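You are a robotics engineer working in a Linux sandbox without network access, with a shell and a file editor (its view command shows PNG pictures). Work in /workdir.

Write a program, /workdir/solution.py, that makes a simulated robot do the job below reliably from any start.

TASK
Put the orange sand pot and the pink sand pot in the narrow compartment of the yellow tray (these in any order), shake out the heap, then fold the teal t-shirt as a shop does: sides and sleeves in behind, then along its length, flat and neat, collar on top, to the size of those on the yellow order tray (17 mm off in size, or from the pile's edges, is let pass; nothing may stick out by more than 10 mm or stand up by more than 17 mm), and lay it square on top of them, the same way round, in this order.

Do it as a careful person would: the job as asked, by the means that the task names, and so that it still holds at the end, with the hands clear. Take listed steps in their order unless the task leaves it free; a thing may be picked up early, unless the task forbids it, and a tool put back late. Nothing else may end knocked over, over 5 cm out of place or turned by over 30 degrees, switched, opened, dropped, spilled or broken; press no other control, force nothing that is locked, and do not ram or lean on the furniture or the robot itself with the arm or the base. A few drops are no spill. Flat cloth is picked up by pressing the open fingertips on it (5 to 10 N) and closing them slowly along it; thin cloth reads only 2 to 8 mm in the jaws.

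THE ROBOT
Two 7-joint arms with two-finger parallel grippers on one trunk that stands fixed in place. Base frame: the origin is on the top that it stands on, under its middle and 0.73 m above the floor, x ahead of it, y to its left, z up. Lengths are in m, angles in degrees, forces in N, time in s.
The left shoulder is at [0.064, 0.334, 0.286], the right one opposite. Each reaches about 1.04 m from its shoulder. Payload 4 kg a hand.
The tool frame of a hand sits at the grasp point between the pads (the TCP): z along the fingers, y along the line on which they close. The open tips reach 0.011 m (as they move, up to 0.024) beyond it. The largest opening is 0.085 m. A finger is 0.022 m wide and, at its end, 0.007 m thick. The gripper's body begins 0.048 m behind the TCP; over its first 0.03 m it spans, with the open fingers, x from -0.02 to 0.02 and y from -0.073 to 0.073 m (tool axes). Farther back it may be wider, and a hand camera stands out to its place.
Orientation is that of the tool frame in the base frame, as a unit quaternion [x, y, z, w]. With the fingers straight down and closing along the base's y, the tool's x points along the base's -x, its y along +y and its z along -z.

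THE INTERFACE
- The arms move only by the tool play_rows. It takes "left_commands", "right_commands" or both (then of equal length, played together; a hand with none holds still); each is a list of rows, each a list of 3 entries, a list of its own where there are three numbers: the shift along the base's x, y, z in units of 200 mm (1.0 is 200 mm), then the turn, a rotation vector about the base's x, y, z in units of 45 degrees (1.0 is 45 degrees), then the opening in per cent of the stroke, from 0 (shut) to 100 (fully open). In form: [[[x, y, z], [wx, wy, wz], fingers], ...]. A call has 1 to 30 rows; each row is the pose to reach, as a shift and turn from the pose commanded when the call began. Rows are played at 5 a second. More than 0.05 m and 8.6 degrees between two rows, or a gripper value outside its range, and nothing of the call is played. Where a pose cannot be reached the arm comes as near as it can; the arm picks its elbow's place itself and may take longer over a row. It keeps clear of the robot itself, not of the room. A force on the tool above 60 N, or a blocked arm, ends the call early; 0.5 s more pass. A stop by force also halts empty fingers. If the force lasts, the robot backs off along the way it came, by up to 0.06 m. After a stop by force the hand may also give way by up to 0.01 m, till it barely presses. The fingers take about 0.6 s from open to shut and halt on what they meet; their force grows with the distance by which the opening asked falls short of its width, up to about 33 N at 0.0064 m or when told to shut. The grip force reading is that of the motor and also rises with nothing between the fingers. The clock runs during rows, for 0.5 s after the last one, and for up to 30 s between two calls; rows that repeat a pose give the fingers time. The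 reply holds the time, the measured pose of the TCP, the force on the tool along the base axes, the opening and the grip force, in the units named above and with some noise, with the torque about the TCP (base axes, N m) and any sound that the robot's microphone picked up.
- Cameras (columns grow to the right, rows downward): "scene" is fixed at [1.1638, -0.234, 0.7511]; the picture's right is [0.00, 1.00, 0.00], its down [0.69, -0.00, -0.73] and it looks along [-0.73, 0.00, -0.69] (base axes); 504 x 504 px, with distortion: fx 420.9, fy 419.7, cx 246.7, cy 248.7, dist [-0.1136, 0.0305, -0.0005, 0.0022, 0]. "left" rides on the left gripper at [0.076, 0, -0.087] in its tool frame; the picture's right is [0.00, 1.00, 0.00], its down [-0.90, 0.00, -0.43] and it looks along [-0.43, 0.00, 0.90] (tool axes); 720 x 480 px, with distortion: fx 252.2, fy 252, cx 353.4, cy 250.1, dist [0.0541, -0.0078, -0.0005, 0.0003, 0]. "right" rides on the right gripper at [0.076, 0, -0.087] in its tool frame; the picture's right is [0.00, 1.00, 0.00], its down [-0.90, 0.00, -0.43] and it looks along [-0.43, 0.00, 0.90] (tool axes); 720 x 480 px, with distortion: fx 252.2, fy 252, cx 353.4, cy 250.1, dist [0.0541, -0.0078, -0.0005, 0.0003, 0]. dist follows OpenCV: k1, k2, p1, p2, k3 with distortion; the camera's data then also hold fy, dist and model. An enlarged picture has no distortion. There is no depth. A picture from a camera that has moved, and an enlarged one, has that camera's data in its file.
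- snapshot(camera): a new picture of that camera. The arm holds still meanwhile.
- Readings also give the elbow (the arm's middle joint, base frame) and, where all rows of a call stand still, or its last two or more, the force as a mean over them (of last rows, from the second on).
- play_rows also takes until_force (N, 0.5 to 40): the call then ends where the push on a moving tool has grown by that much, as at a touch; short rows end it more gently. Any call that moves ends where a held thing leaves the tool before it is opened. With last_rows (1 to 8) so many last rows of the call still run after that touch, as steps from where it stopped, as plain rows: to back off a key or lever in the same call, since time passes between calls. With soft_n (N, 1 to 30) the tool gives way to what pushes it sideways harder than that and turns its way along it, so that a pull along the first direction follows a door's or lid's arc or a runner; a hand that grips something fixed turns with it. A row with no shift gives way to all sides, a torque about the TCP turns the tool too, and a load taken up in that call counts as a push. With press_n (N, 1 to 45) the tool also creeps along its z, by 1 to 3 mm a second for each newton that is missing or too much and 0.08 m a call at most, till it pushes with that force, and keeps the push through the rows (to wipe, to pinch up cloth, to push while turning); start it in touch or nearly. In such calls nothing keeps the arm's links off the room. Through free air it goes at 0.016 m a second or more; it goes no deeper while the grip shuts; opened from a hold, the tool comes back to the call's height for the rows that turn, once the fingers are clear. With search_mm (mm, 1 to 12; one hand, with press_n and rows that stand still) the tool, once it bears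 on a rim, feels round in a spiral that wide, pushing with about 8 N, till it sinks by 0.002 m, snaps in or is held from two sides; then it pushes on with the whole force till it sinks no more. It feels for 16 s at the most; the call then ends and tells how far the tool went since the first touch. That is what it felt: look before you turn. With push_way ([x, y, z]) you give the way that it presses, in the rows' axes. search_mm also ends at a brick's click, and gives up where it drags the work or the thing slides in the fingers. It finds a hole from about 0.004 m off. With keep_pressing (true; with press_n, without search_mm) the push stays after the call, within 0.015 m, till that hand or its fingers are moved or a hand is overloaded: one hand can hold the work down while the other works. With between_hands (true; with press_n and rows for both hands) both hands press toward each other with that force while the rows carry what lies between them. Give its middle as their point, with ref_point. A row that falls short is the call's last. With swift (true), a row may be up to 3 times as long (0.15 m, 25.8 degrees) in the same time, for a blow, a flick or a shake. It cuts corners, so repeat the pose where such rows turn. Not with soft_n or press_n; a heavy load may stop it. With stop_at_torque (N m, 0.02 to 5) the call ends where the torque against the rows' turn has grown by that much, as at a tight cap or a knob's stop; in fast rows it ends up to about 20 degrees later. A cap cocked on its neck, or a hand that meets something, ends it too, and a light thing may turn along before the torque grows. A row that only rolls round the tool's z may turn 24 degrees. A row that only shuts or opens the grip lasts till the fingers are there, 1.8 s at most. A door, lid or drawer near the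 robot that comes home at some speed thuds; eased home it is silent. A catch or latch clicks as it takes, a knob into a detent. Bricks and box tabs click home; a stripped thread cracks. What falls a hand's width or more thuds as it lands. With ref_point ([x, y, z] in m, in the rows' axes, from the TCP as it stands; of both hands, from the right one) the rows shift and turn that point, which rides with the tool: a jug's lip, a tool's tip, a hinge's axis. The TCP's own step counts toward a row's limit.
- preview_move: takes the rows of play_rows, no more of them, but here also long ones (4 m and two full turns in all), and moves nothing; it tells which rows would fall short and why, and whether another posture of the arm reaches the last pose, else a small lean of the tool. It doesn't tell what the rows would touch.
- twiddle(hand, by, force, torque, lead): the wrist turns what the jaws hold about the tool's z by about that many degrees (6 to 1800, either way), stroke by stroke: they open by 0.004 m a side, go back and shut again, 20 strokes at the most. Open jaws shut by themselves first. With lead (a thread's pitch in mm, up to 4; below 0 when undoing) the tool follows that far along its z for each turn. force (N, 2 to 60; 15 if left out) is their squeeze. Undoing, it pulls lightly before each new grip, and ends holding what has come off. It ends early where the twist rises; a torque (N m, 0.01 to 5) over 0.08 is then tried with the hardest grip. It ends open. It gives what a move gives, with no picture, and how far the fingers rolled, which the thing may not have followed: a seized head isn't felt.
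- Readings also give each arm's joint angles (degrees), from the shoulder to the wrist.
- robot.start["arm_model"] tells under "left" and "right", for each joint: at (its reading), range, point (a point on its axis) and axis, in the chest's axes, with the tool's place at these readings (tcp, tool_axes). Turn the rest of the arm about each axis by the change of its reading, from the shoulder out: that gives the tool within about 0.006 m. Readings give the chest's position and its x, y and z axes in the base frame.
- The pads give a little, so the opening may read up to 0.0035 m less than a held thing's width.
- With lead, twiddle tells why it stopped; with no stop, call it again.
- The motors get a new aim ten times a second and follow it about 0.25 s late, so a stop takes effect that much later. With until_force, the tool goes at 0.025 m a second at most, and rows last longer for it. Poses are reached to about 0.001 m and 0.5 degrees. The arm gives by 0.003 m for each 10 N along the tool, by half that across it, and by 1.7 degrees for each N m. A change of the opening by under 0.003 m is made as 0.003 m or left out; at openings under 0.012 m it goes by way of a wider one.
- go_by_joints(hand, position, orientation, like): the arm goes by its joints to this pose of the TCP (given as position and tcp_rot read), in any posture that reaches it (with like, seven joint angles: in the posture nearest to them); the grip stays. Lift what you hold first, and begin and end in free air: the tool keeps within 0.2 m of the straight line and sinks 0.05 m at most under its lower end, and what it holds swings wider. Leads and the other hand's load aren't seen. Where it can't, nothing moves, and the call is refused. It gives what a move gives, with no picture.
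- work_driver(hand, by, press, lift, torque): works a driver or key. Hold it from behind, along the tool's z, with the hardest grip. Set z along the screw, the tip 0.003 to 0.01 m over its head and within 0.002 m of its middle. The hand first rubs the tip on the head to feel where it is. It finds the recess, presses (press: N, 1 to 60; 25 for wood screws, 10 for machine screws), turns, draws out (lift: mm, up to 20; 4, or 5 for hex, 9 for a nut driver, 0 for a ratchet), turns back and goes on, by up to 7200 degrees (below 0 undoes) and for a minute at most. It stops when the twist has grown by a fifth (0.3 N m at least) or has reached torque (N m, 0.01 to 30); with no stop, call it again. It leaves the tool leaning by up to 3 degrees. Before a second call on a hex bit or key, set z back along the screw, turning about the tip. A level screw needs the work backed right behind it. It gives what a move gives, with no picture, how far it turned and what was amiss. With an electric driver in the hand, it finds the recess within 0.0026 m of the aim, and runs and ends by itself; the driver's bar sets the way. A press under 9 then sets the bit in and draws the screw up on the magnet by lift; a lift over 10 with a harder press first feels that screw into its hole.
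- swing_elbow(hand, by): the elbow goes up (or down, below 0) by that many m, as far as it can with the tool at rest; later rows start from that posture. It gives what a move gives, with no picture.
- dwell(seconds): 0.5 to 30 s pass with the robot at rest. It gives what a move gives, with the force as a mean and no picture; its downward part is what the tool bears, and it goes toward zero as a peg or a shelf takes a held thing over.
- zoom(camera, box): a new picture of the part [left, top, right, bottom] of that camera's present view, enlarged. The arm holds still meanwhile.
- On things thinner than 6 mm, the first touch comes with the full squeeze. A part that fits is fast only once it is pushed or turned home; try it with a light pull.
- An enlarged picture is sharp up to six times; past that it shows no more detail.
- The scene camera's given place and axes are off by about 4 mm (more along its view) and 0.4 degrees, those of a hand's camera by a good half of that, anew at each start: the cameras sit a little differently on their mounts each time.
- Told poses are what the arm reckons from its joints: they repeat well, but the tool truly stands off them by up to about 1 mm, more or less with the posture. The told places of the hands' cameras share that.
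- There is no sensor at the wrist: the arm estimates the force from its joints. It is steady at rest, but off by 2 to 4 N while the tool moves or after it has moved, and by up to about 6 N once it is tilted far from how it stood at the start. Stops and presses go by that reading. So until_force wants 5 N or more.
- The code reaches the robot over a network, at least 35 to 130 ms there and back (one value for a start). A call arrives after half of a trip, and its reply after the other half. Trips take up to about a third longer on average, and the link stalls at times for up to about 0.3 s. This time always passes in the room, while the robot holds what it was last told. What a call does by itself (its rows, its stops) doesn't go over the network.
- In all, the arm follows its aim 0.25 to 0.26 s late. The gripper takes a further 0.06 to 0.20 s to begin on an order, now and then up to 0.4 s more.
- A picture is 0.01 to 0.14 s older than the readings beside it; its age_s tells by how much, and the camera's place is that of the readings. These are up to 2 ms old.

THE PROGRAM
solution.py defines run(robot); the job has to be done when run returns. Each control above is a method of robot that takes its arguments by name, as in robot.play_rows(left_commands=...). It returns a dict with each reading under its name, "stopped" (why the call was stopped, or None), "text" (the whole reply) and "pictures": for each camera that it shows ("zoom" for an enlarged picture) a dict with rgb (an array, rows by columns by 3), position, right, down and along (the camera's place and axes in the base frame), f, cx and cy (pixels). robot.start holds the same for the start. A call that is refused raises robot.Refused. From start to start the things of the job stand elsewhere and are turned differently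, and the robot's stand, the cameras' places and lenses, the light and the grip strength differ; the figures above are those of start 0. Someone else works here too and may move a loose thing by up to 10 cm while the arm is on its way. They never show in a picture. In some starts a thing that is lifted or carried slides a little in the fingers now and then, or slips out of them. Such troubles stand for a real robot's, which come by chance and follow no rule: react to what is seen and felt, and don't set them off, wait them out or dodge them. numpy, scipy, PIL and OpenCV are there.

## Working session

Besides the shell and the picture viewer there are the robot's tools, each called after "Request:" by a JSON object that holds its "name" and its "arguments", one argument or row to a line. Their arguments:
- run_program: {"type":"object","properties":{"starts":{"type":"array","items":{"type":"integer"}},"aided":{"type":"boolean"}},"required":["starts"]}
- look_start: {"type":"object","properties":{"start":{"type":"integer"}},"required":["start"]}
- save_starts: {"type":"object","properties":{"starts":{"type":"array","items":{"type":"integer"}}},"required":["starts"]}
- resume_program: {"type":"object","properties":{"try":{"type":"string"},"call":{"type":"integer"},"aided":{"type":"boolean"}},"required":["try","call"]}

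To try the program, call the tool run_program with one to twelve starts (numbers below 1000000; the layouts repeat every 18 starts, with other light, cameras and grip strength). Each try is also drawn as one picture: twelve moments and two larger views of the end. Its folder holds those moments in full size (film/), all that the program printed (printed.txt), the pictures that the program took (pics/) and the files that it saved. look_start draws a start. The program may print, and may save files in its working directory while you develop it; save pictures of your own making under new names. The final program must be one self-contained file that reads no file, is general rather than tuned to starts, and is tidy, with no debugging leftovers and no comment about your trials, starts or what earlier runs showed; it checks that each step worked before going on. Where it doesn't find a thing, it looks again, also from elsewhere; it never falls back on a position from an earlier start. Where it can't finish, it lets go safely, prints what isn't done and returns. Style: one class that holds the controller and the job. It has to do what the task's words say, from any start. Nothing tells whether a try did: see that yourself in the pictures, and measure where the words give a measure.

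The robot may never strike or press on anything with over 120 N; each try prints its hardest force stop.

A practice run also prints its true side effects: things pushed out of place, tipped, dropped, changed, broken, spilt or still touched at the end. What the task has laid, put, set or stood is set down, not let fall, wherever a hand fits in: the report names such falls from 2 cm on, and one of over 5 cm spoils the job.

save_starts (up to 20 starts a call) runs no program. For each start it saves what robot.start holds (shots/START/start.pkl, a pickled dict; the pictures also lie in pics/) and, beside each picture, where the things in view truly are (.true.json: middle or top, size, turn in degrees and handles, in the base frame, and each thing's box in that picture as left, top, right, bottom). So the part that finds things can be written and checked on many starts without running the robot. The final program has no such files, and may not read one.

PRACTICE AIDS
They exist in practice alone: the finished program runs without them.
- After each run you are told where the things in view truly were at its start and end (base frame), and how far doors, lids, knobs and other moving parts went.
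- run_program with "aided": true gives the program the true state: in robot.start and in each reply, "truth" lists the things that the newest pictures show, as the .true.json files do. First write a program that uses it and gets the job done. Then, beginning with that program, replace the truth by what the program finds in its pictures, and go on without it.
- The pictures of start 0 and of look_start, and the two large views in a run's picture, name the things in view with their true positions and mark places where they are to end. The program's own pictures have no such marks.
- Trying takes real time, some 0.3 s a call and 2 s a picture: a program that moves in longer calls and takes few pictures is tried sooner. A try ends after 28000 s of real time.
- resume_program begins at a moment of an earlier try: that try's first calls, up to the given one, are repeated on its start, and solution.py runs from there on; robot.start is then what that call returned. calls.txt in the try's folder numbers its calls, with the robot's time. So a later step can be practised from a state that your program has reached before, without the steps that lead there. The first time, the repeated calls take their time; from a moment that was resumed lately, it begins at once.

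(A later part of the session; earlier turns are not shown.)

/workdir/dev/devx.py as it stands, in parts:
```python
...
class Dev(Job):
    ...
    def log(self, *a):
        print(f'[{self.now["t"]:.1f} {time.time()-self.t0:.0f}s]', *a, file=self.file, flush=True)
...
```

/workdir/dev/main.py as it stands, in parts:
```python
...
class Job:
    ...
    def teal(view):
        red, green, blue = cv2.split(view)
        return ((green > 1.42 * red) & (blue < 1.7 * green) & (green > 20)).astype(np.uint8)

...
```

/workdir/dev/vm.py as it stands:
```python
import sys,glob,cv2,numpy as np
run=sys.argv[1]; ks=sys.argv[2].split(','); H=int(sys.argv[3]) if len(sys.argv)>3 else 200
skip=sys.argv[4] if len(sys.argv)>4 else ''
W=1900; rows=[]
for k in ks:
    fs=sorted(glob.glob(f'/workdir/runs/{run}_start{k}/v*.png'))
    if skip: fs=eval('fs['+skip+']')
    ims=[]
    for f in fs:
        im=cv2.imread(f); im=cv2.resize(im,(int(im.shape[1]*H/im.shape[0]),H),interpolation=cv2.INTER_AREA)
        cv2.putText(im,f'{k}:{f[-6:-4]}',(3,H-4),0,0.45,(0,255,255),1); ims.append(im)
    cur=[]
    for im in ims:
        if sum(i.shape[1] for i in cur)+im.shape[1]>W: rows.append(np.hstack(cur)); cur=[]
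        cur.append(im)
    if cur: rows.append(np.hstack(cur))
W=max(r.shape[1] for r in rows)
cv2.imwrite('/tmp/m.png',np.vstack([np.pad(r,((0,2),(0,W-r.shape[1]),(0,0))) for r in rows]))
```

View /tmp/m1.png

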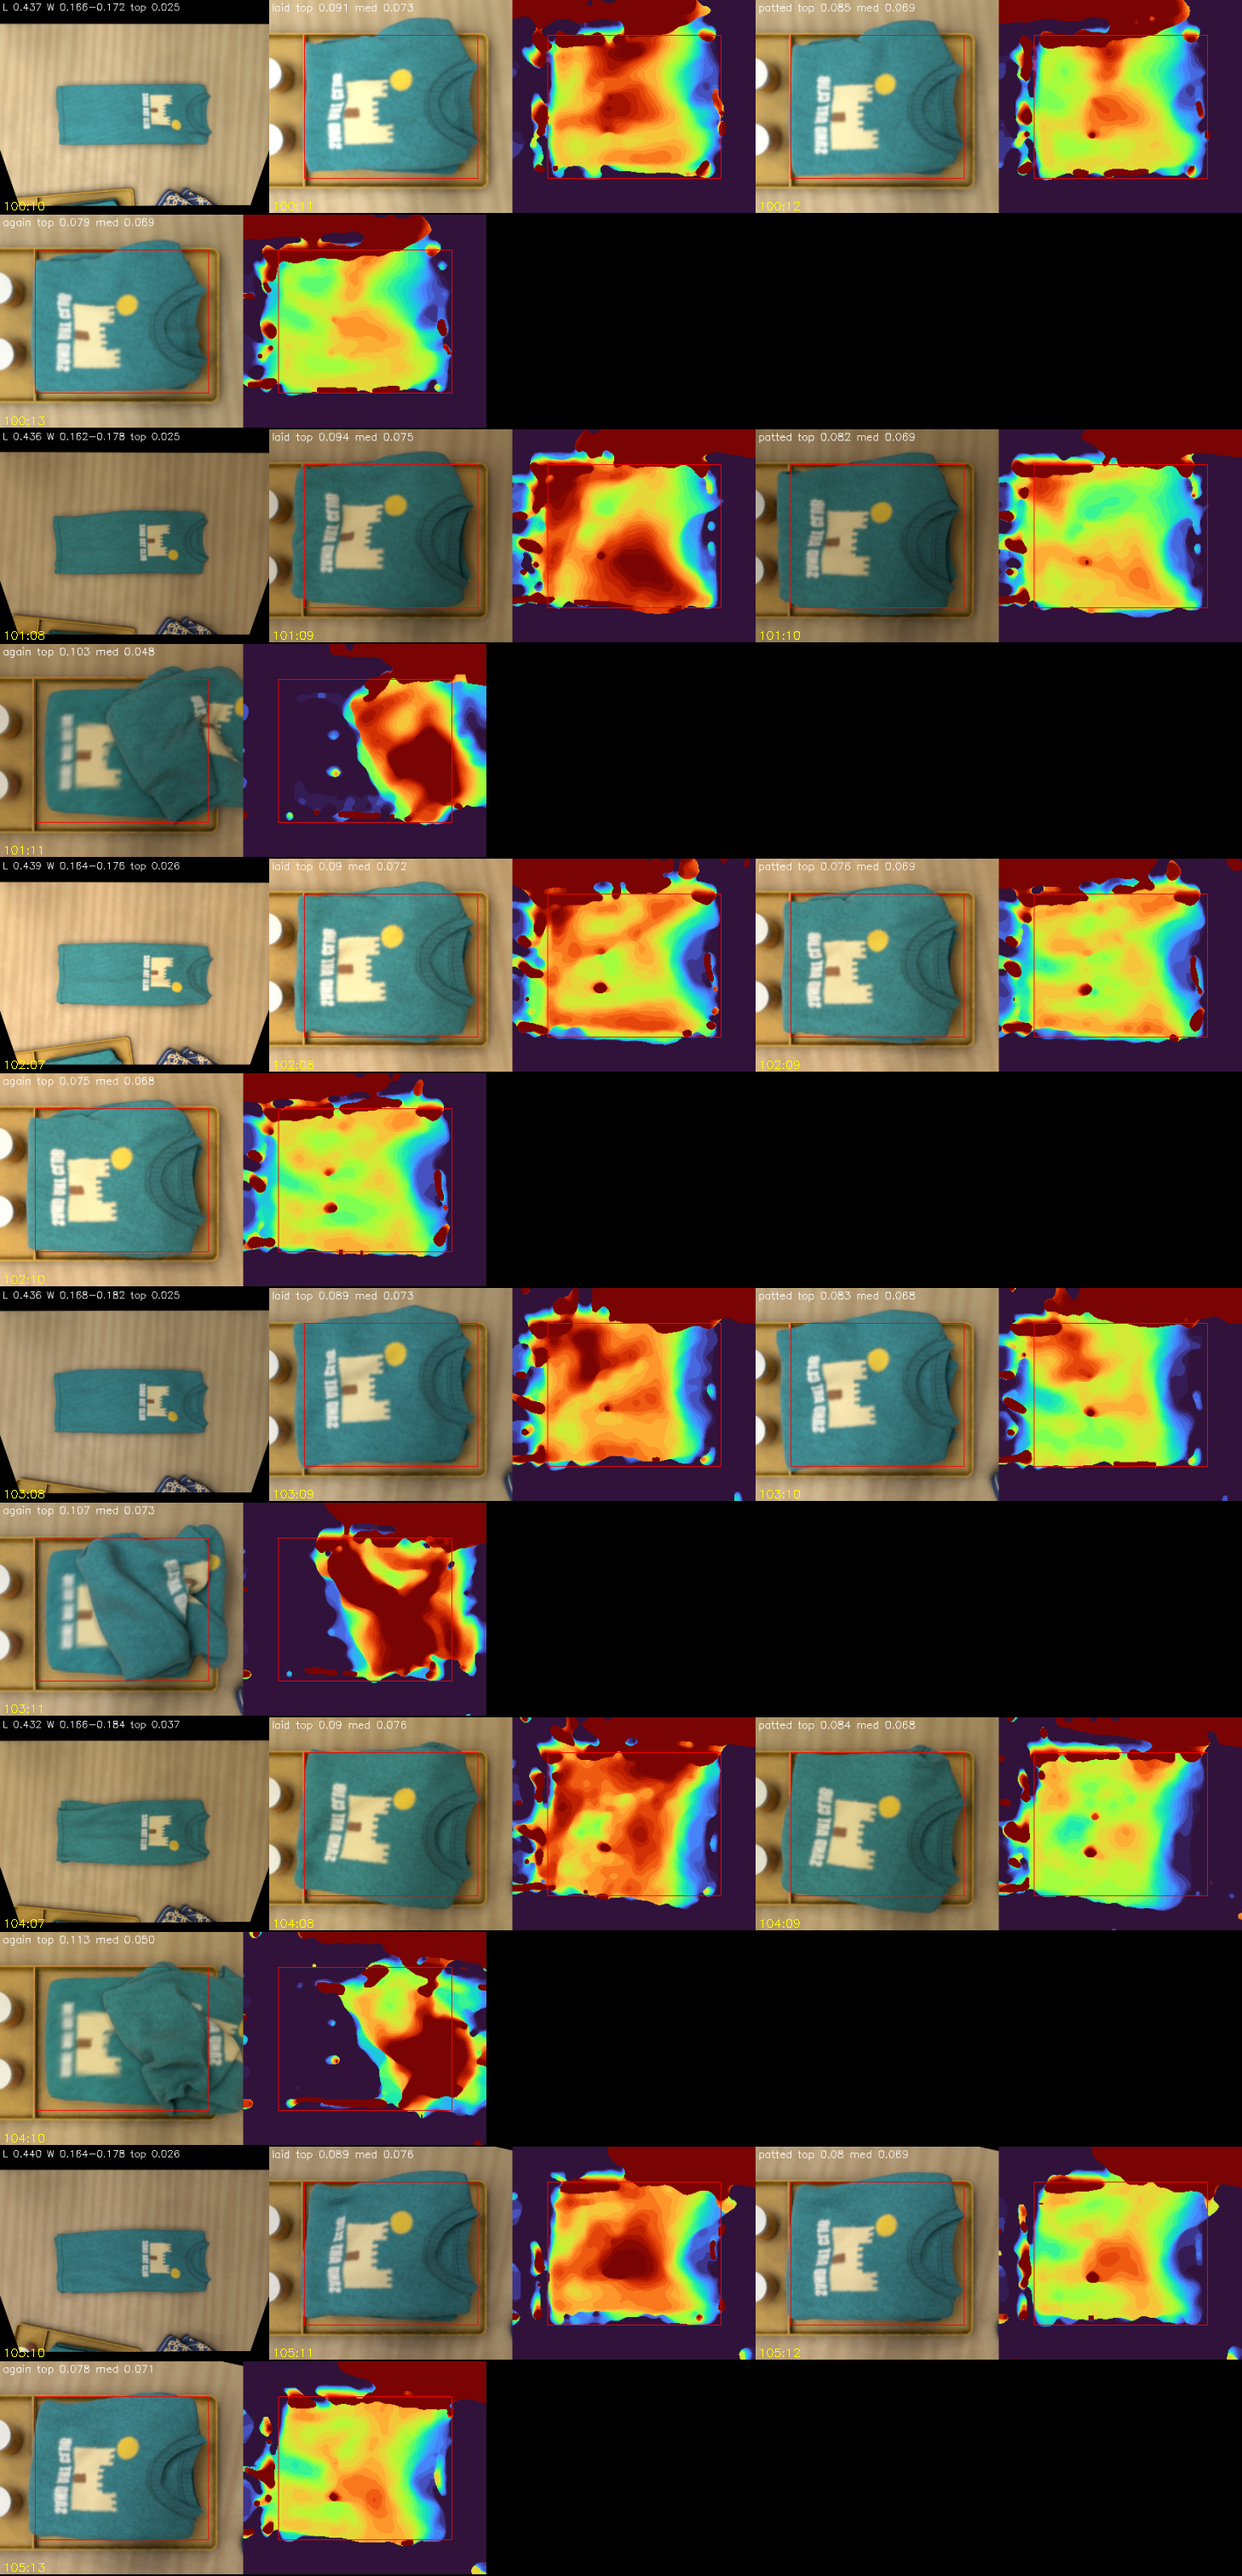

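View /tmp/m.png

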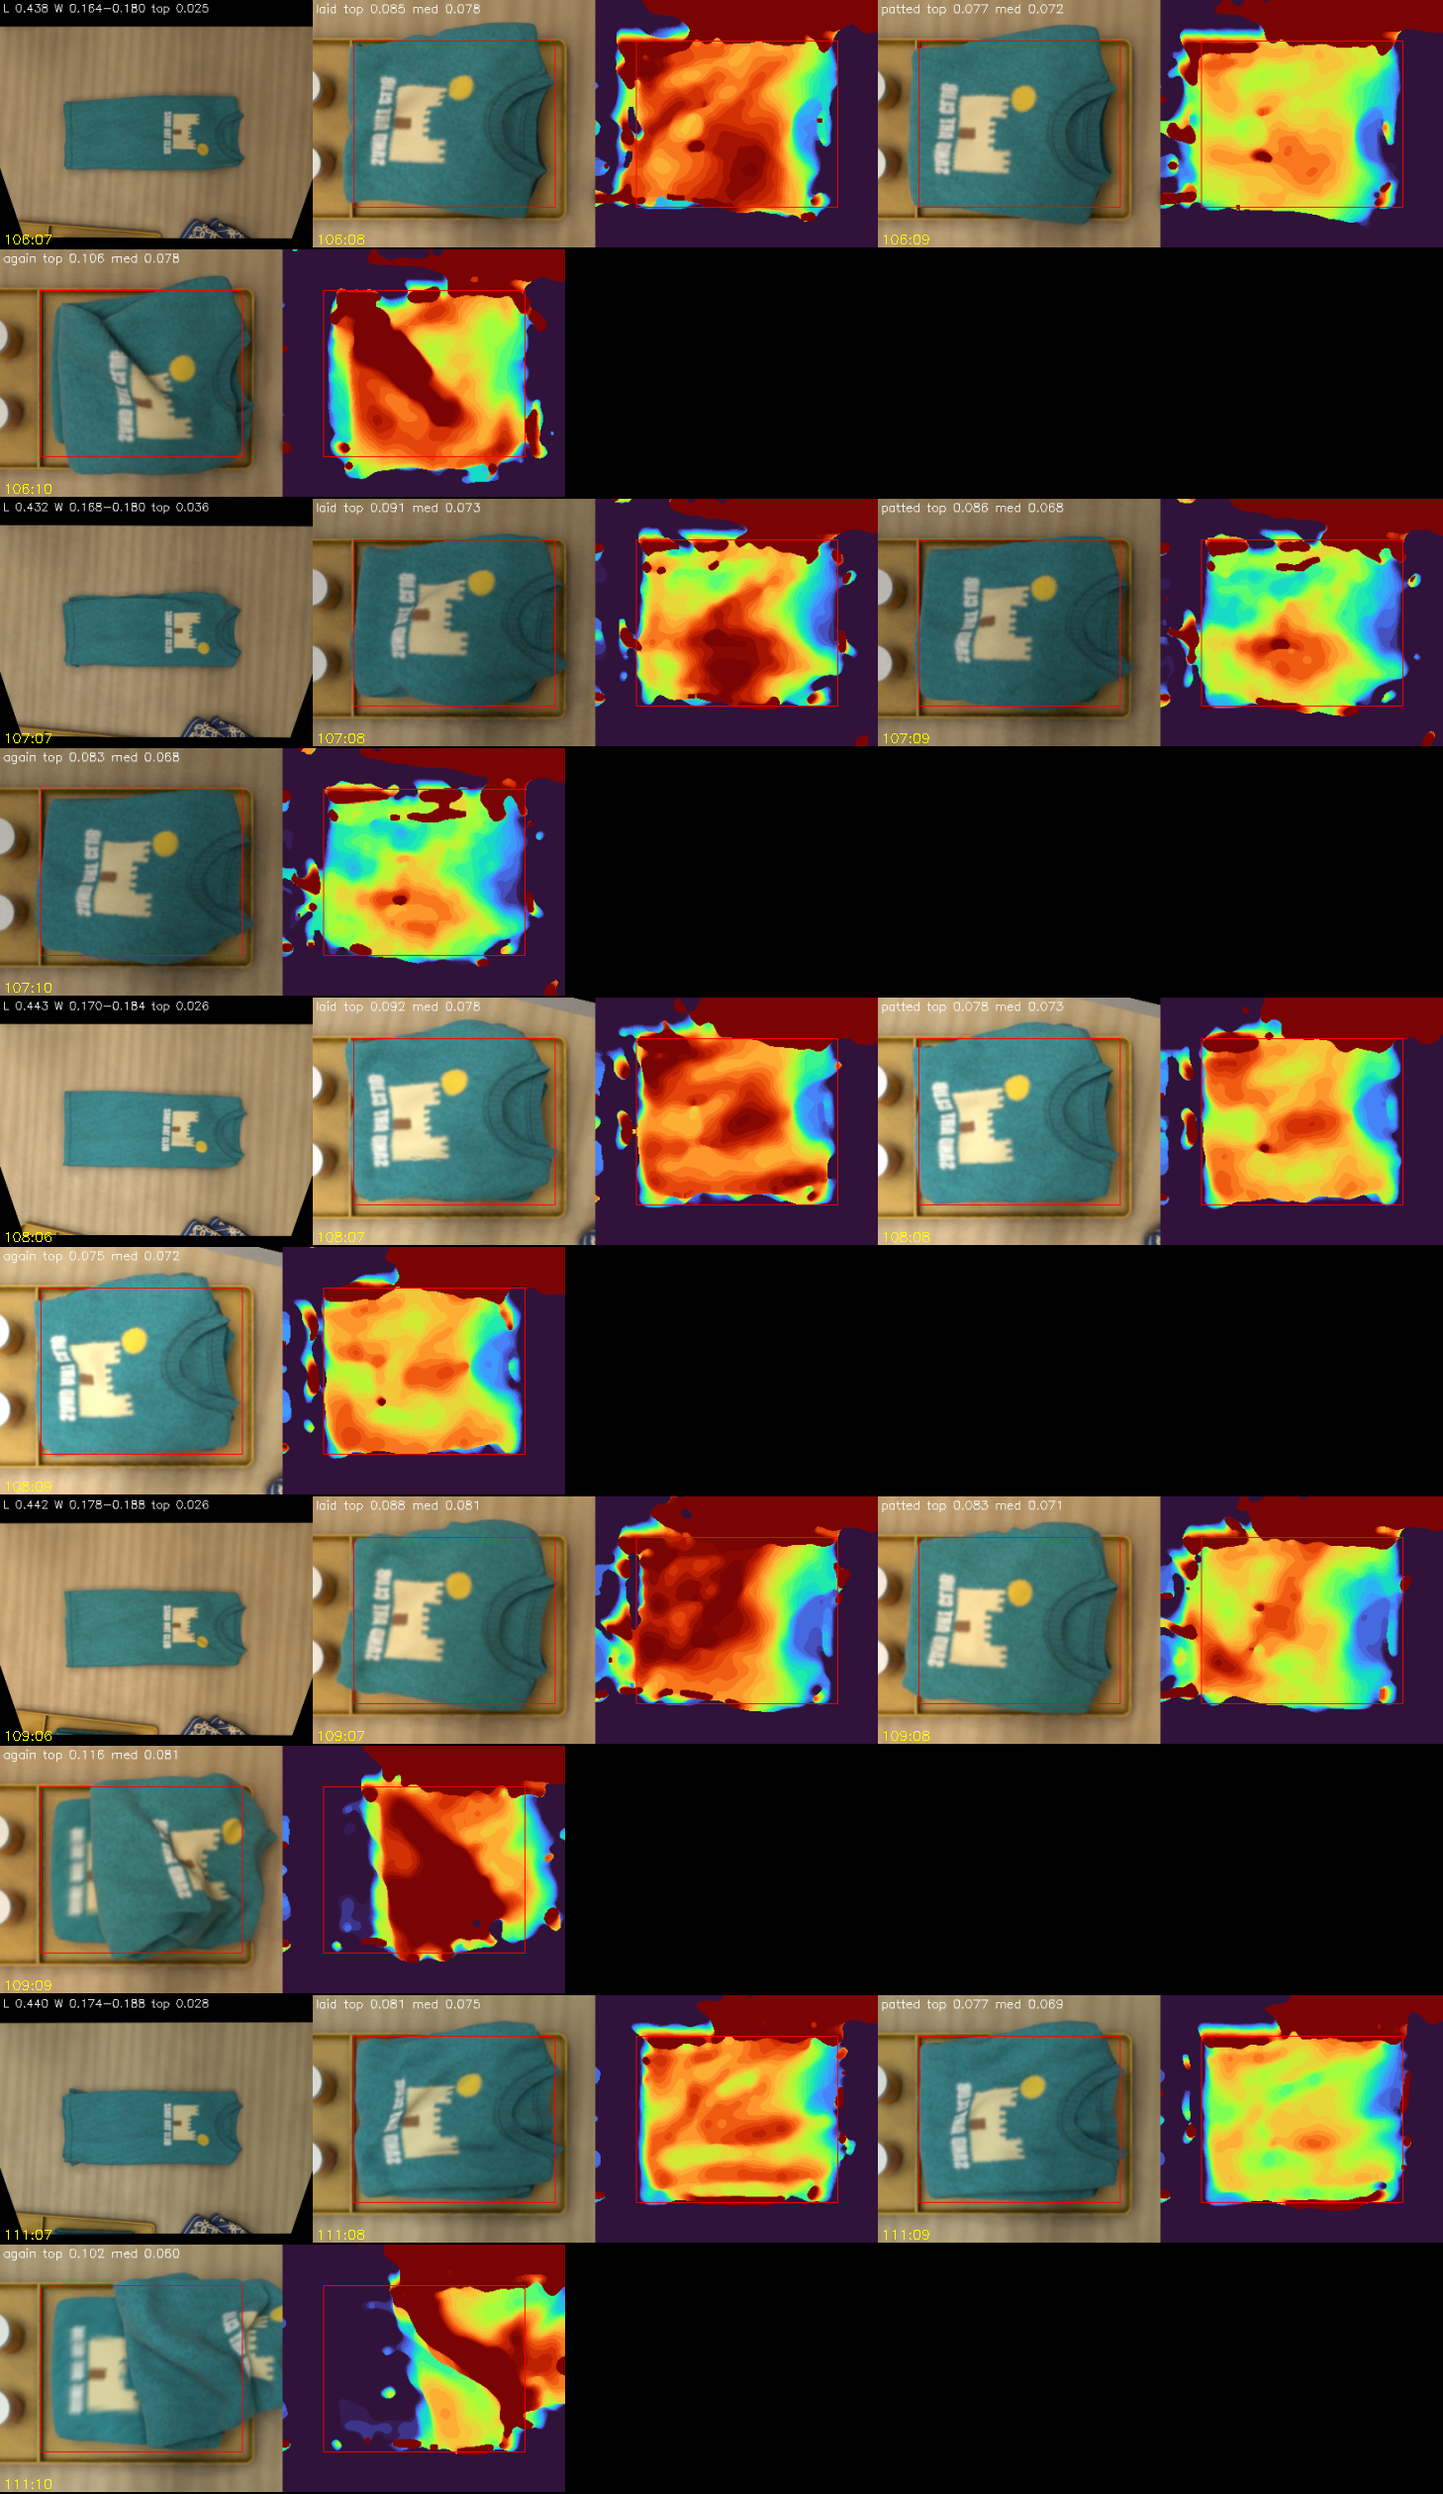

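```bash
cd /workdir/dev; cat sv3.py; python3 sv3.py 025 100,101,102,105,106,108,109,111 300 "[1,2,3]" 2
```

```text
# scene zooms, per start in a block: python3 sv3.py 015 0,1 H "[-5,-4]" cols
import cv2,glob,numpy as np,json,sys
run,ks,H,sl,n=sys.argv[1],sys.argv[2].split(','),int(sys.argv[3]),eval(sys.argv[4]),int(sys.argv[5]); rows=[]
for k in ks:
    fs=[f for f in sorted(glob.glob(f'/workdir/runs/{run}_start{k}/pics/*_zoom.png')) if json.load(open(f[:-3]+'json'))['position'][2]>0.6]
    ims=[cv2.resize(cv2.imread(fs[i]),(H,H),interpolation=cv2.INTER_AREA) if len(fs)>=abs(i) else np.zeros((H,H,3),'B') for i in sl]
    cv2.putText(ims[0],str(k),(3,18),0,0.7,(0,255,255),2); rows.append(np.hstack(ims))
while len(rows)%n: rows.append(rows[0]*0)
cv2.imwrite('/tmp/m.png',np.vstack([np.hstack(rows[i:i+n]) for i in range(0,len(rows),n)]))
```

View /tmp/m.png

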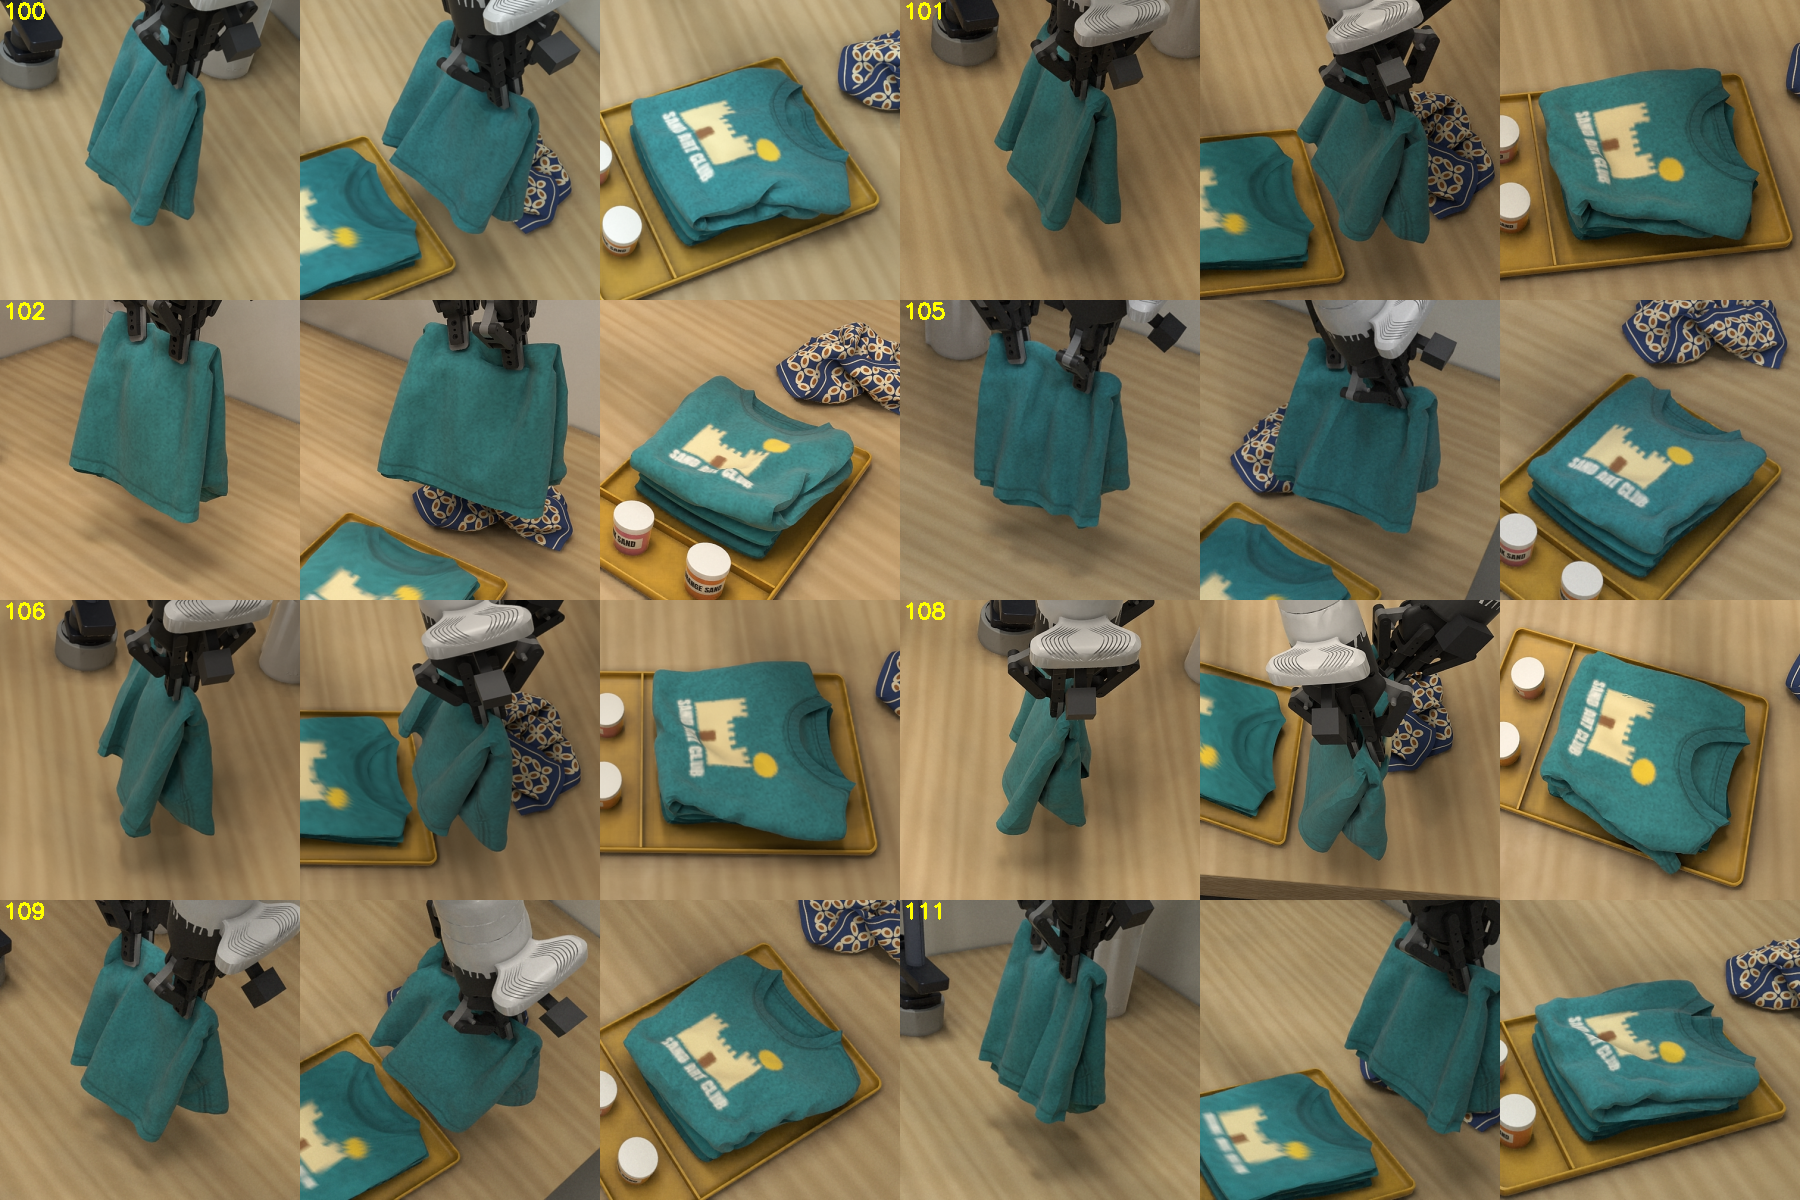

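```bash
cd /workdir/dev; grep -h "POTS DONE\|] laid\|] patted" ../runs/025_start105/log.txt | cut -c1-900; ls ../runs/025_start105/pics | tail -32 | tr '\n' ' '; cat ../runs/025_start105/pics/$(ls ../runs/025_start105/pics | tail -4 | head -1); cat ns.py; ls ../runs/025_start105; ls ../shots | head -30 | tr '\n' ' '
```

```text
[67.7 73s] POTS DONE namespace(at=np.complex128(0.7148176480548863-0.16017970338507492j), way=np.complex128(0.21465702536022188+0.9766894908096165j), size=(0.3611515662011162+0.2317563088728778j), near=np.float64(0.5634744262695313), narrow=np.complex128(0.6857153537436379-0.29259514594767405j)) namespace(at=np.complex128(0.7241395003022243-0.12041527491102569j), size=(0.2223757954918712+0.1837804614167471j), top=0.046, collar=np.complex128(0.21465702536022188+0.9766894908096165j))
[322.0 1434s] laid {'name': 'teal t-shirt', 'centre': [0.725, -0.134, 0.062], 'corners': [[0.844, -0.053, 0.062], [0.667, -0.006, 0.057], [0.617, -0.212, 0.061], [0.78, -0.241, 0.058]], 'top_z': 0.089, 'own_corners': [[0.686, -0.045, 0.052], [0.818, -0.059, 0.051], [0.705, -0.094, 0.077], [0.715, -0.097, 0.051]], 'lies_open': 0.27, 'neck': [0.751, -0.024, 0.047]}
[346.1 1522s] patted {'name': 'teal t-shirt', 'centre': [0.723, -0.136, 0.059], 'corners': [[0.842, -0.056, 0.061], [0.661, -0.009, 0.052], [0.615, -0.214, 0.056], [0.788, -0.239, 0.053]], 'top_z': 0.08, 'own_corners': [[0.683, -0.045, 0.053], [0.816, -0.061, 0.051], [0.701, -0.096, 0.071], [0.713, -0.092, 0.051]], 'lies_open': 0.28, 'neck': [0.748, -0.025, 0.047]}
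157_zoom.json 157_zoom.png 160_zoom.json 160_zoom.png 161_zoom.json 161_zoom.png 170_zoom.json 170_zoom.png 172_zoom.json 172_zoom.png 180_zoom.json 180_zoom.png 183_zoom.json 183_zoom.png 186_zoom.json 186_zoom.png 187_zoom.json 187_zoom.png 194_zoom.json 194_zoom.png 197_zoom.json 197_zoom.png 200_zoom.json 200_zoom.png 206_zoom.json 206_zoom.png 209_zoom.json 209_zoom.png 212_zoom.json 212_zoom.png 213_zoom.json 213_zoom.png {"position": [0.6775, -0.0846, 0.4245], "right": [-0.0005, -1.0, -0.0004], "down": [-0.9721, 0.0004, 0.2347], "along": [-0.2347, 0.0006, -0.9721], "f": 446.3, "cx": 360.8, "cy": 426.6, "age_s": 0.066}import sys,re,glob,numpy as np
for run in sys.argv[1].split(','):
  for D in sorted(glob.glob(f'/workdir/runs/{run}_start*'),key=lambda d:int(d.split('start')[1])):
    L=open(D+'/log.txt').read().split('\n')
    V=eval(L[0][L[0].index('{'):]); t=None
    for l in L:
        if '] truth' in l: t=eval(l[l.index('{'):l.rindex('}')+1])
        if '] strip' in l:
            m=re.search(r'strip \((.*?)\) (\S+) len (\S+) widths (.*)',l); top=complex(m[1]); d=np.exp(1j*np.radians(float(m[2]))); w=eval(m[4])
            q=[(complex(*p[:2])-top)/d for p in t['own_corners']+[t['neck']]]
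            print(D[14:].ljust(12),V['narrow'],V['line'],f"L {m[3]} W {w[1]*1e3:.0f} {w[6]*1e3:.0f} {w[-1]*1e3:.0f} top {t['top_z']} neck {q[4].imag*1e3:.0f} hem {q[0].imag*1e3:.0f} {q[1].imag*1e3:.0f} sl {q[2].imag*1e3:.0f} {q[3].imag*1e3:.0f}")
            break
calls.txt
film
film.png
log.txt
pics
printed.txt
solution.py
v01.png
v02.png
v03.png
v04.png
v05.png
v06.png
v07.png
v08.png
v09.png
v10.png
v11.png
v12.png
v13.png
0 1 10 11 12 13 14 15 16 17 2 3 4 5 6 7 8 9 
```

```bash
cd /workdir/dev; python3 ns.py 025; python3 vm.py 025 110 200
```

```text
025_start100 (0.058, 0.07) (0.008, 0.006) L 0.437 W 170 168 166 top 0.025 neck -2 hem -42 44 sl -50 65
025_start101 (0.052, 0.064) (0.011, 0.009) L 0.436 W 176 178 162 top 0.025 neck -5 hem -58 42 sl -42 59
025_start102 (0.058, 0.07) (0.008, 0.006) L 0.439 W 170 174 166 top 0.026 neck 2 hem -43 52 sl -55 48
025_start103 (0.052, 0.064) (0.011, 0.009) L 0.436 W 176 182 170 top 0.025 neck 8 hem -47 49 sl -46 49
025_start104 (0.058, 0.07) (0.008, 0.006) L 0.432 W 180 180 176 top 0.037 neck 3 hem -68 54 sl -31 51
025_start105 (0.052, 0.064) (0.011, 0.009) L 0.44 W 176 174 164 top 0.026 neck 2 hem -58 55 sl -38 59
025_start106 (0.058, 0.07) (0.008, 0.006) L 0.438 W 178 180 164 top 0.025 neck 11 hem -56 43 sl -43 51
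025_start107 (0.052, 0.064) (0.011, 0.009) L 0.432 W 178 174 170 top 0.036 neck 3 hem -73 49 sl -32 29
025_start108 (0.058, 0.07) (0.008, 0.006) L 0.443 W 176 180 180 top 0.026 neck 1 hem -29 42 sl -43 55
025_start109 (0.052, 0.064) (0.011, 0.009) L 0.442 W 178 180 186 top 0.026 neck -1 hem -28 37 sl -44 54
025_start111 (0.052, 0.064) (0.011, 0.009) L 0.44 W 174 178 184 top 0.028 neck -3 hem -64 71 sl -41 61
```

View /tmp/m.png

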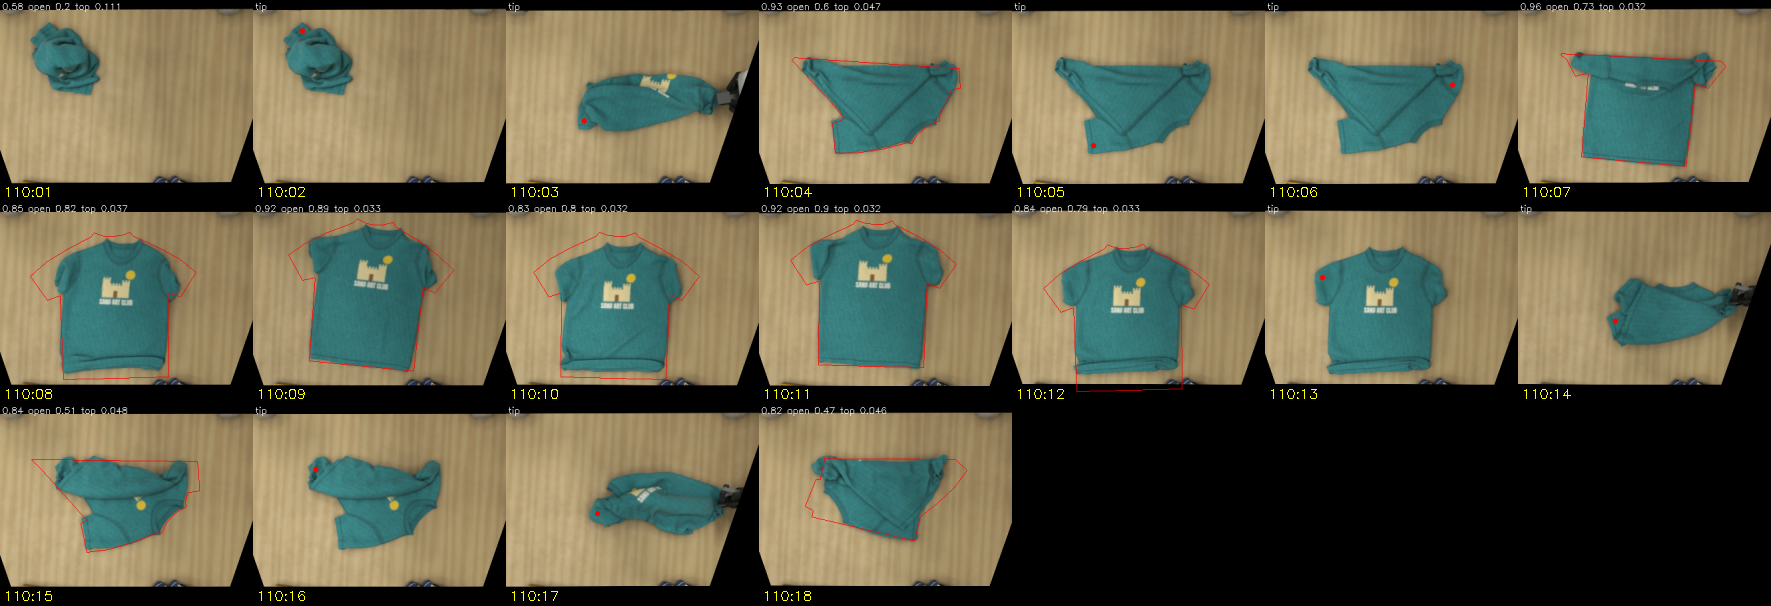

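```bash
cd /workdir/dev; grep -h "open?\|] pass\|] fit" ../runs/025_start110/log.txt | cut -c1-200; echo; for k in 100 101 102 103 104 105 106 107 108 109 111; do grep -h "open?" ../runs/025_start$k/log.txt | cut -c1-200 | sed "s/^/$k /"; done
cat > po.py <<'E'
# pack outlines in the pile frame: po.py run ks tagindex
import sys,glob,cv2,json,re,numpy as np
from types import SimpleNamespace as namespace
run,ks,which=sys.argv[1],sys.argv[2].split(','),int(sys.argv[3])
def load(f):
    j=json.load(open(f[:-3]+'json')); j['rgb']=cv2.GaussianBlur(cv2.imread(f)[:,:,::-1].astype('f'),(0,0),0.8); return j
def top_view(p,z,spots):
    rays=np.stack([spots.real,spots.imag,np.full(spots.shape,z)],-1)-p['position']; d=rays@p['along']
    return cv2.remap(p['rgb'],(p['cx']+p['f']*(rays@p['right'])/d).astype('f'),(p['cy']+p['f']*(rays@p['down'])/d).astype('f'),1)
ims=[]
for k in ks:
    D=f'/workdir/runs/{run}_start{k}'; L=open(D+'/log.txt').read().split('\n')
    l=[x for x in L if 'POTS DONE' in x][0]; pile=eval(l[l.rindex('namespace'):])
    T=[eval(x[x.index('{'):]) for x in L if re.search(r'\] (laid|patted|again) \{',x)][which]
    fs=[f for f in sorted(glob.glob(D+'/pics/*_zoom.png')) if json.load(open(f[:-3]+'json'))['position'][2]<0.6][-9:][3*which:3*which+3]
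    local=np.arange(-0.15,0.15,0.001)+1j*np.arange(-0.135,0.135,0.001)[:,None]; spots=pile.at+pile.collar*local
    v=top_view(load(fs[2]),0.062,spots)
    if which: pass
    w=np.median(v[:8].reshape(-1,3),0); b=v/(w/w[0]); teal=(b[...,1]>1.42*b[...,0])&(b[...,2]<1.7*b[...,1])
    c=max(cv2.findContours(teal.astype('B'),0,1)[0],key=cv2.contourArea); m=cv2.drawContours(np.zeros(teal.shape,'B'),[c],-1,1,-1)>0
    far=[-local.imag[:,0][m[:,150+a]].min() for a in (-90,-45,0,30,60,85)]; near=[local.imag[:,0][m[:,150+a]].max() for a in (-90,-45,0,30,60,85)]
    loc=lambda p:(complex(*p[:2])-pile.at)/pile.collar
    f=lambda z:f'({z.real*1e3:.0f},{z.imag*1e3:.0f})'
    V=eval(L[0][L[0].index('{'):])
    print(k,V['inset'],V['opening'],V['slip'],'far',np.round(np.array(far)*1e3).astype(int),'near',np.round(np.array(near)*1e3).astype(int),'ends',round(local.real[m].min()*1e3),round(local.real[m].max()*1e3),'neck',f(loc(T['neck'])),'hem',*[f(loc(p)) for p in T['own_corners'][:2]],'corners',*[f(loc(p)) for p in T['corners']],T['top_z'])
    im=np.ascontiguousarray(np.clip(v*200/np.percentile(v[...,0],90),0,255).astype('B')[:,:,::-1]); im=cv2.resize(im,None,fx=1.5,fy=1.5)
    P=lambda z:(int((z.real+.15)*1500),int((z.imag+.135)*1500))
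    cv2.rectangle(im,P(-.1145-.0945j),P(.1145+.0945j),(0,0,255),1)
    for p in T['corners']: cv2.circle(im,P(loc(p)),3,(255,0,255),-1)
    for p in T['own_corners']+[T['neck']]: cv2.circle(im,P(loc(p)),3,(0,255,255),-1)
    cv2.putText(im,k,(3,15),0,.6,(255,255,255),2); ims.append(im)
while len(ims)%4: ims.append(ims[0]*0)
cv2.imwrite('/tmp/m.png',np.vstack([np.hstack(ims[i:i+4]) for i in range(0,len(ims),4)]))
E
python3 po.py 025 100,101,102,103,104,105,106,107,108,109,111 0;echo; python3 po.py 025 100,101,102,103,104,105,106,107,108,109,111 1
```

```text
[60.9 65s] fit 0.577 [0.131, -0.111, 3.454, 1.885, 0.016, 0.201, -0.107] face False
[116.6 397s] fit 0.933 [0.298, 0.001, 3.83, 3.077, -0.008, 0.248, -0.009] face False
[116.6 397s] pass hem
[116.6 397s] pass shoulders
[151.5 555s] fit 0.962 [0.336, 0.008, 6.189, 3.097, -0.01, 0.228, 0.009] face False
[151.5 555s] pass hem
[183.2 689s] fit 0.849 [0.379, -0.018, 0.025] face True
[183.2 689s] pass shoulders
[223.1 866s] fit 0.919 [0.343, -0.015, -0.095] face True
[223.1 866s] open? [ 0.027  0.009 -0.001] [-0.003  0.004]
[223.1 866s] pass hem
[255.9 1006s] fit 0.834 [0.379, -0.032, -0.025] face True
[255.9 1006s] pass shoulders
[291.8 1161s] fit 0.921 [0.343, -0.019, -0.025] face True
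[291.8 1161s] open? [0.032 0.017 0.01 ] [-0.002  0.004]
[291.8 1161s] pass hem
[324.9 1312s] fit 0.842 [0.415, -0.014, 0.025] face True
[382.2 1613s] fit 0.839 [0.268, 0.002, 3.964, 3.131, -0.003, 0.234, 0.014] face True
[438.7 1849s] fit 0.82 [0.232, 0.002, 6.054, 3.136, -0.005, 0.227, 0.019] face False

100 [232.8 937s] open? [0.013 0.01  0.01 ] [-0.003  0.001]
101 [153.7 617s] open? [ 0.036  0.025 -0.002] [-0.004 -0.004]
101 [231.6 947s] open? [0.    0.007 0.   ] [-0.008 -0.004]
102 [191.9 795s] open? [0.012 0.005 0.   ] [-0.006 -0.004]
103 [156.7 597s] open? [0.04  0.03  0.004] [0.003 0.001]
103 [229.3 988s] open? [0.012 0.007 0.004] [-0.002  0.004]
104 [187.2 770s] open? [0.02  0.011 0.002] [-0.004 -0.004]
105 [238.6 996s] open? [0.018 0.009 0.004] [-0.004 -0.002]
106 [196.8 799s] open? [0.006 0.005 0.004] [-0.004 -0.004]
107 [188.2 754s] open? [0.005 0.006 0.002] [0.001 0.003]
108 [165.1 747s] open? [-0.002 -0.01  -0.004] [0.008 0.001]
109 [156.1 715s] open? [ 0.001 -0.004  0.004] [ 0.001 -0.001]
111 [185.9 691s] open? [ 0.007  0.002 -0.003] [-0.009 -0.009]
100 0.045 70 0.015 far [ 84  90 106 115 115  95] near [83 81 84 86 87 83] ends -115 114 neck (104,-2) hem (80,29) (66,-82) corners (-107,-80) (75,-115) (100,73) (-105,88) 0.091
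101 0.045 70 0.03 far [ 89  96 105 109 109  85] near [87 89 96 97 94 89] ends -130 107 neck (91,10) hem (57,41) (57,-77) corners (77,-108) (88,87) (-128,73) (-113,-79) 0.094
102 0.055 70 0.045 far [ 90  95 101 107 106  92] near [ 87  92  96 100  97  89] ends -126 110 neck (95,-4) hem (66,59) (74,-89) corners (-110,-80) (84,-88) (91,92) (-120,88) 0.09
103 0.055 70 0.015 far [ 95 101 108 116 109 100] near [91 87 89 88 88 83] ends -127 108 neck (97,-20) hem (60,44) (41,-77) corners (88,-109) (96,77) (-112,90) (-115,-85) 0.089
104 0.045 85 0.03 far [ 95  94  96 100 106  98] near [ 86  94 104 108 111  94] ends -126 117 neck (102,14) hem (41,89) (66,-70) corners (-96,-92) (98,-92) (80,112) (-117,80) 0.09
105 0.045 85 0.045 far [ 90  90  99 106 107 106] near [82 82 85 87 88 83] ends -117 115 neck (100,-6) hem (65,53) (80,-78) corners (92,-103) (99,80) (-112,85) (-106,-80) 0.089
106 0.055 85 0.015 far [ 89  99 107 111 113 112] near [ 85  89  98 102 105  84] ends -124 113 neck (98,1) hem (64,56) (75,-71) corners (-99,-85) (93,-111) (83,107) (-112,89) 0.085
107 0.055 85 0.03 far [ 85  86  93  97 100  97] near [82 83 94 95 88 83] ends -117 126 neck (113,4) hem (28,63) (78,-56) corners (102,-102) (129,46) (-106,80) (-96,-87) 0.091
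108 0.045 100 0.045 far [ 90  99 111 112 106  89] near [89 85 89 88 89 85] ends -122 115 neck (100,-8) hem (80,42) (61,-119) corners (61,-119) (100,71) (-105,86) (-107,-80) 0.092
109 0.045 100 0.015 far [ 96 100 110 112 111 103] near [ 82  86  95 100 101  83] ends -132 113 neck (101,8) hem (43,40) (77,-70) corners (-102,-80) (93,-99) (78,104) (-126,72) 0.088
111 0.055 100 0.045 far [ 90  93 100 107 110 107] near [86 87 89 90 87 84] ends -113 122 neck (110,-5) hem (88,46) (75,-81) corners (99,-88) (108,70) (-96,90) (-104,-81) 0.081

100 0.045 70 0.015 far [ 82  90 103 111 112  87] near [89 87 86 86 87 83] ends -116 113 neck (101,1) hem (80,33) (64,-84) corners (-112,-79) (73,-112) (100,78) (-107,90) 0.085
101 0.045 70 0.03 far [ 85  93 101 107 108  79] near [ 93  96 102 102 100  95] ends -131 107 neck (92,16) hem (60,47) (58,-77) corners (74,-113) (90,89) (-130,78) (-123,-77) 0.082
102 0.055 70 0.045 far [ 84  94 101 105 103  87] near [ 89  93  98 102 100  94] ends -125 109 neck (93,-1) hem (66,62) (74,-90) corners (-118,-77) (61,-106) (90,96) (-122,89) 0.076
103 0.055 70 0.015 far [ 93  96 107 110 106  85] near [95 92 92 92 91 85] ends -132 106 neck (94,-17) hem (58,47) (39,-75) corners (75,-112) (94,82) (-117,93) (-122,-79) 0.083
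104 0.045 85 0.03 far [ 93  90  92  96 102  90] near [ 92  99 109 113 115 100] ends -125 118 neck (102,20) hem (43,94) (64,-68) corners (-95,-88) (95,-86) (78,119) (-120,84) 0.084
105 0.045 85 0.045 far [ 88  90  99 104 105 103] near [86 87 87 88 88 84] ends -119 114 neck (98,-3) hem (65,56) (78,-77) corners (88,-101) (95,86) (-115,87) (-102,-88) 0.08
106 0.055 85 0.015 far [ 85  94 103 108 110 107] near [ 93  98 105 108 112  85] ends -125 109 neck (96,8) hem (66,65) (75,-71) corners (-107,-80) (89,-104) (80,116) (-116,94) 0.077
107 0.055 85 0.03 far [82 83 91 94 97 97] near [85 91 95 98 90 83] ends -117 127 neck (114,6) hem (30,67) (78,-55) corners (100,-101) (130,51) (-110,82) (-99,-87) 0.086
108 0.045 100 0.045 far [ 86  98 109 110 106  85] near [93 90 91 90 89 86] ends -120 112 neck (99,-7) hem (81,42) (61,-119) corners (61,-119) (95,86) (-107,87) (-112,-77) 0.078
109 0.045 100 0.015 far [ 93  98 102 109 109 100] near [ 89  93 100 104 104  84] ends -131 110 neck (101,11) hem (45,43) (75,-69) corners (91,-96) (78,109) (-128,78) (-101,-90) 0.083
111 0.055 100 0.045 far [ 85  92 101 108 110 107] near [88 88 90 94 90 83] ends -114 121 neck (107,-2) hem (89,48) (74,-81) corners (82,-103) (105,76) (-98,92) (-109,-80) 0.077
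```

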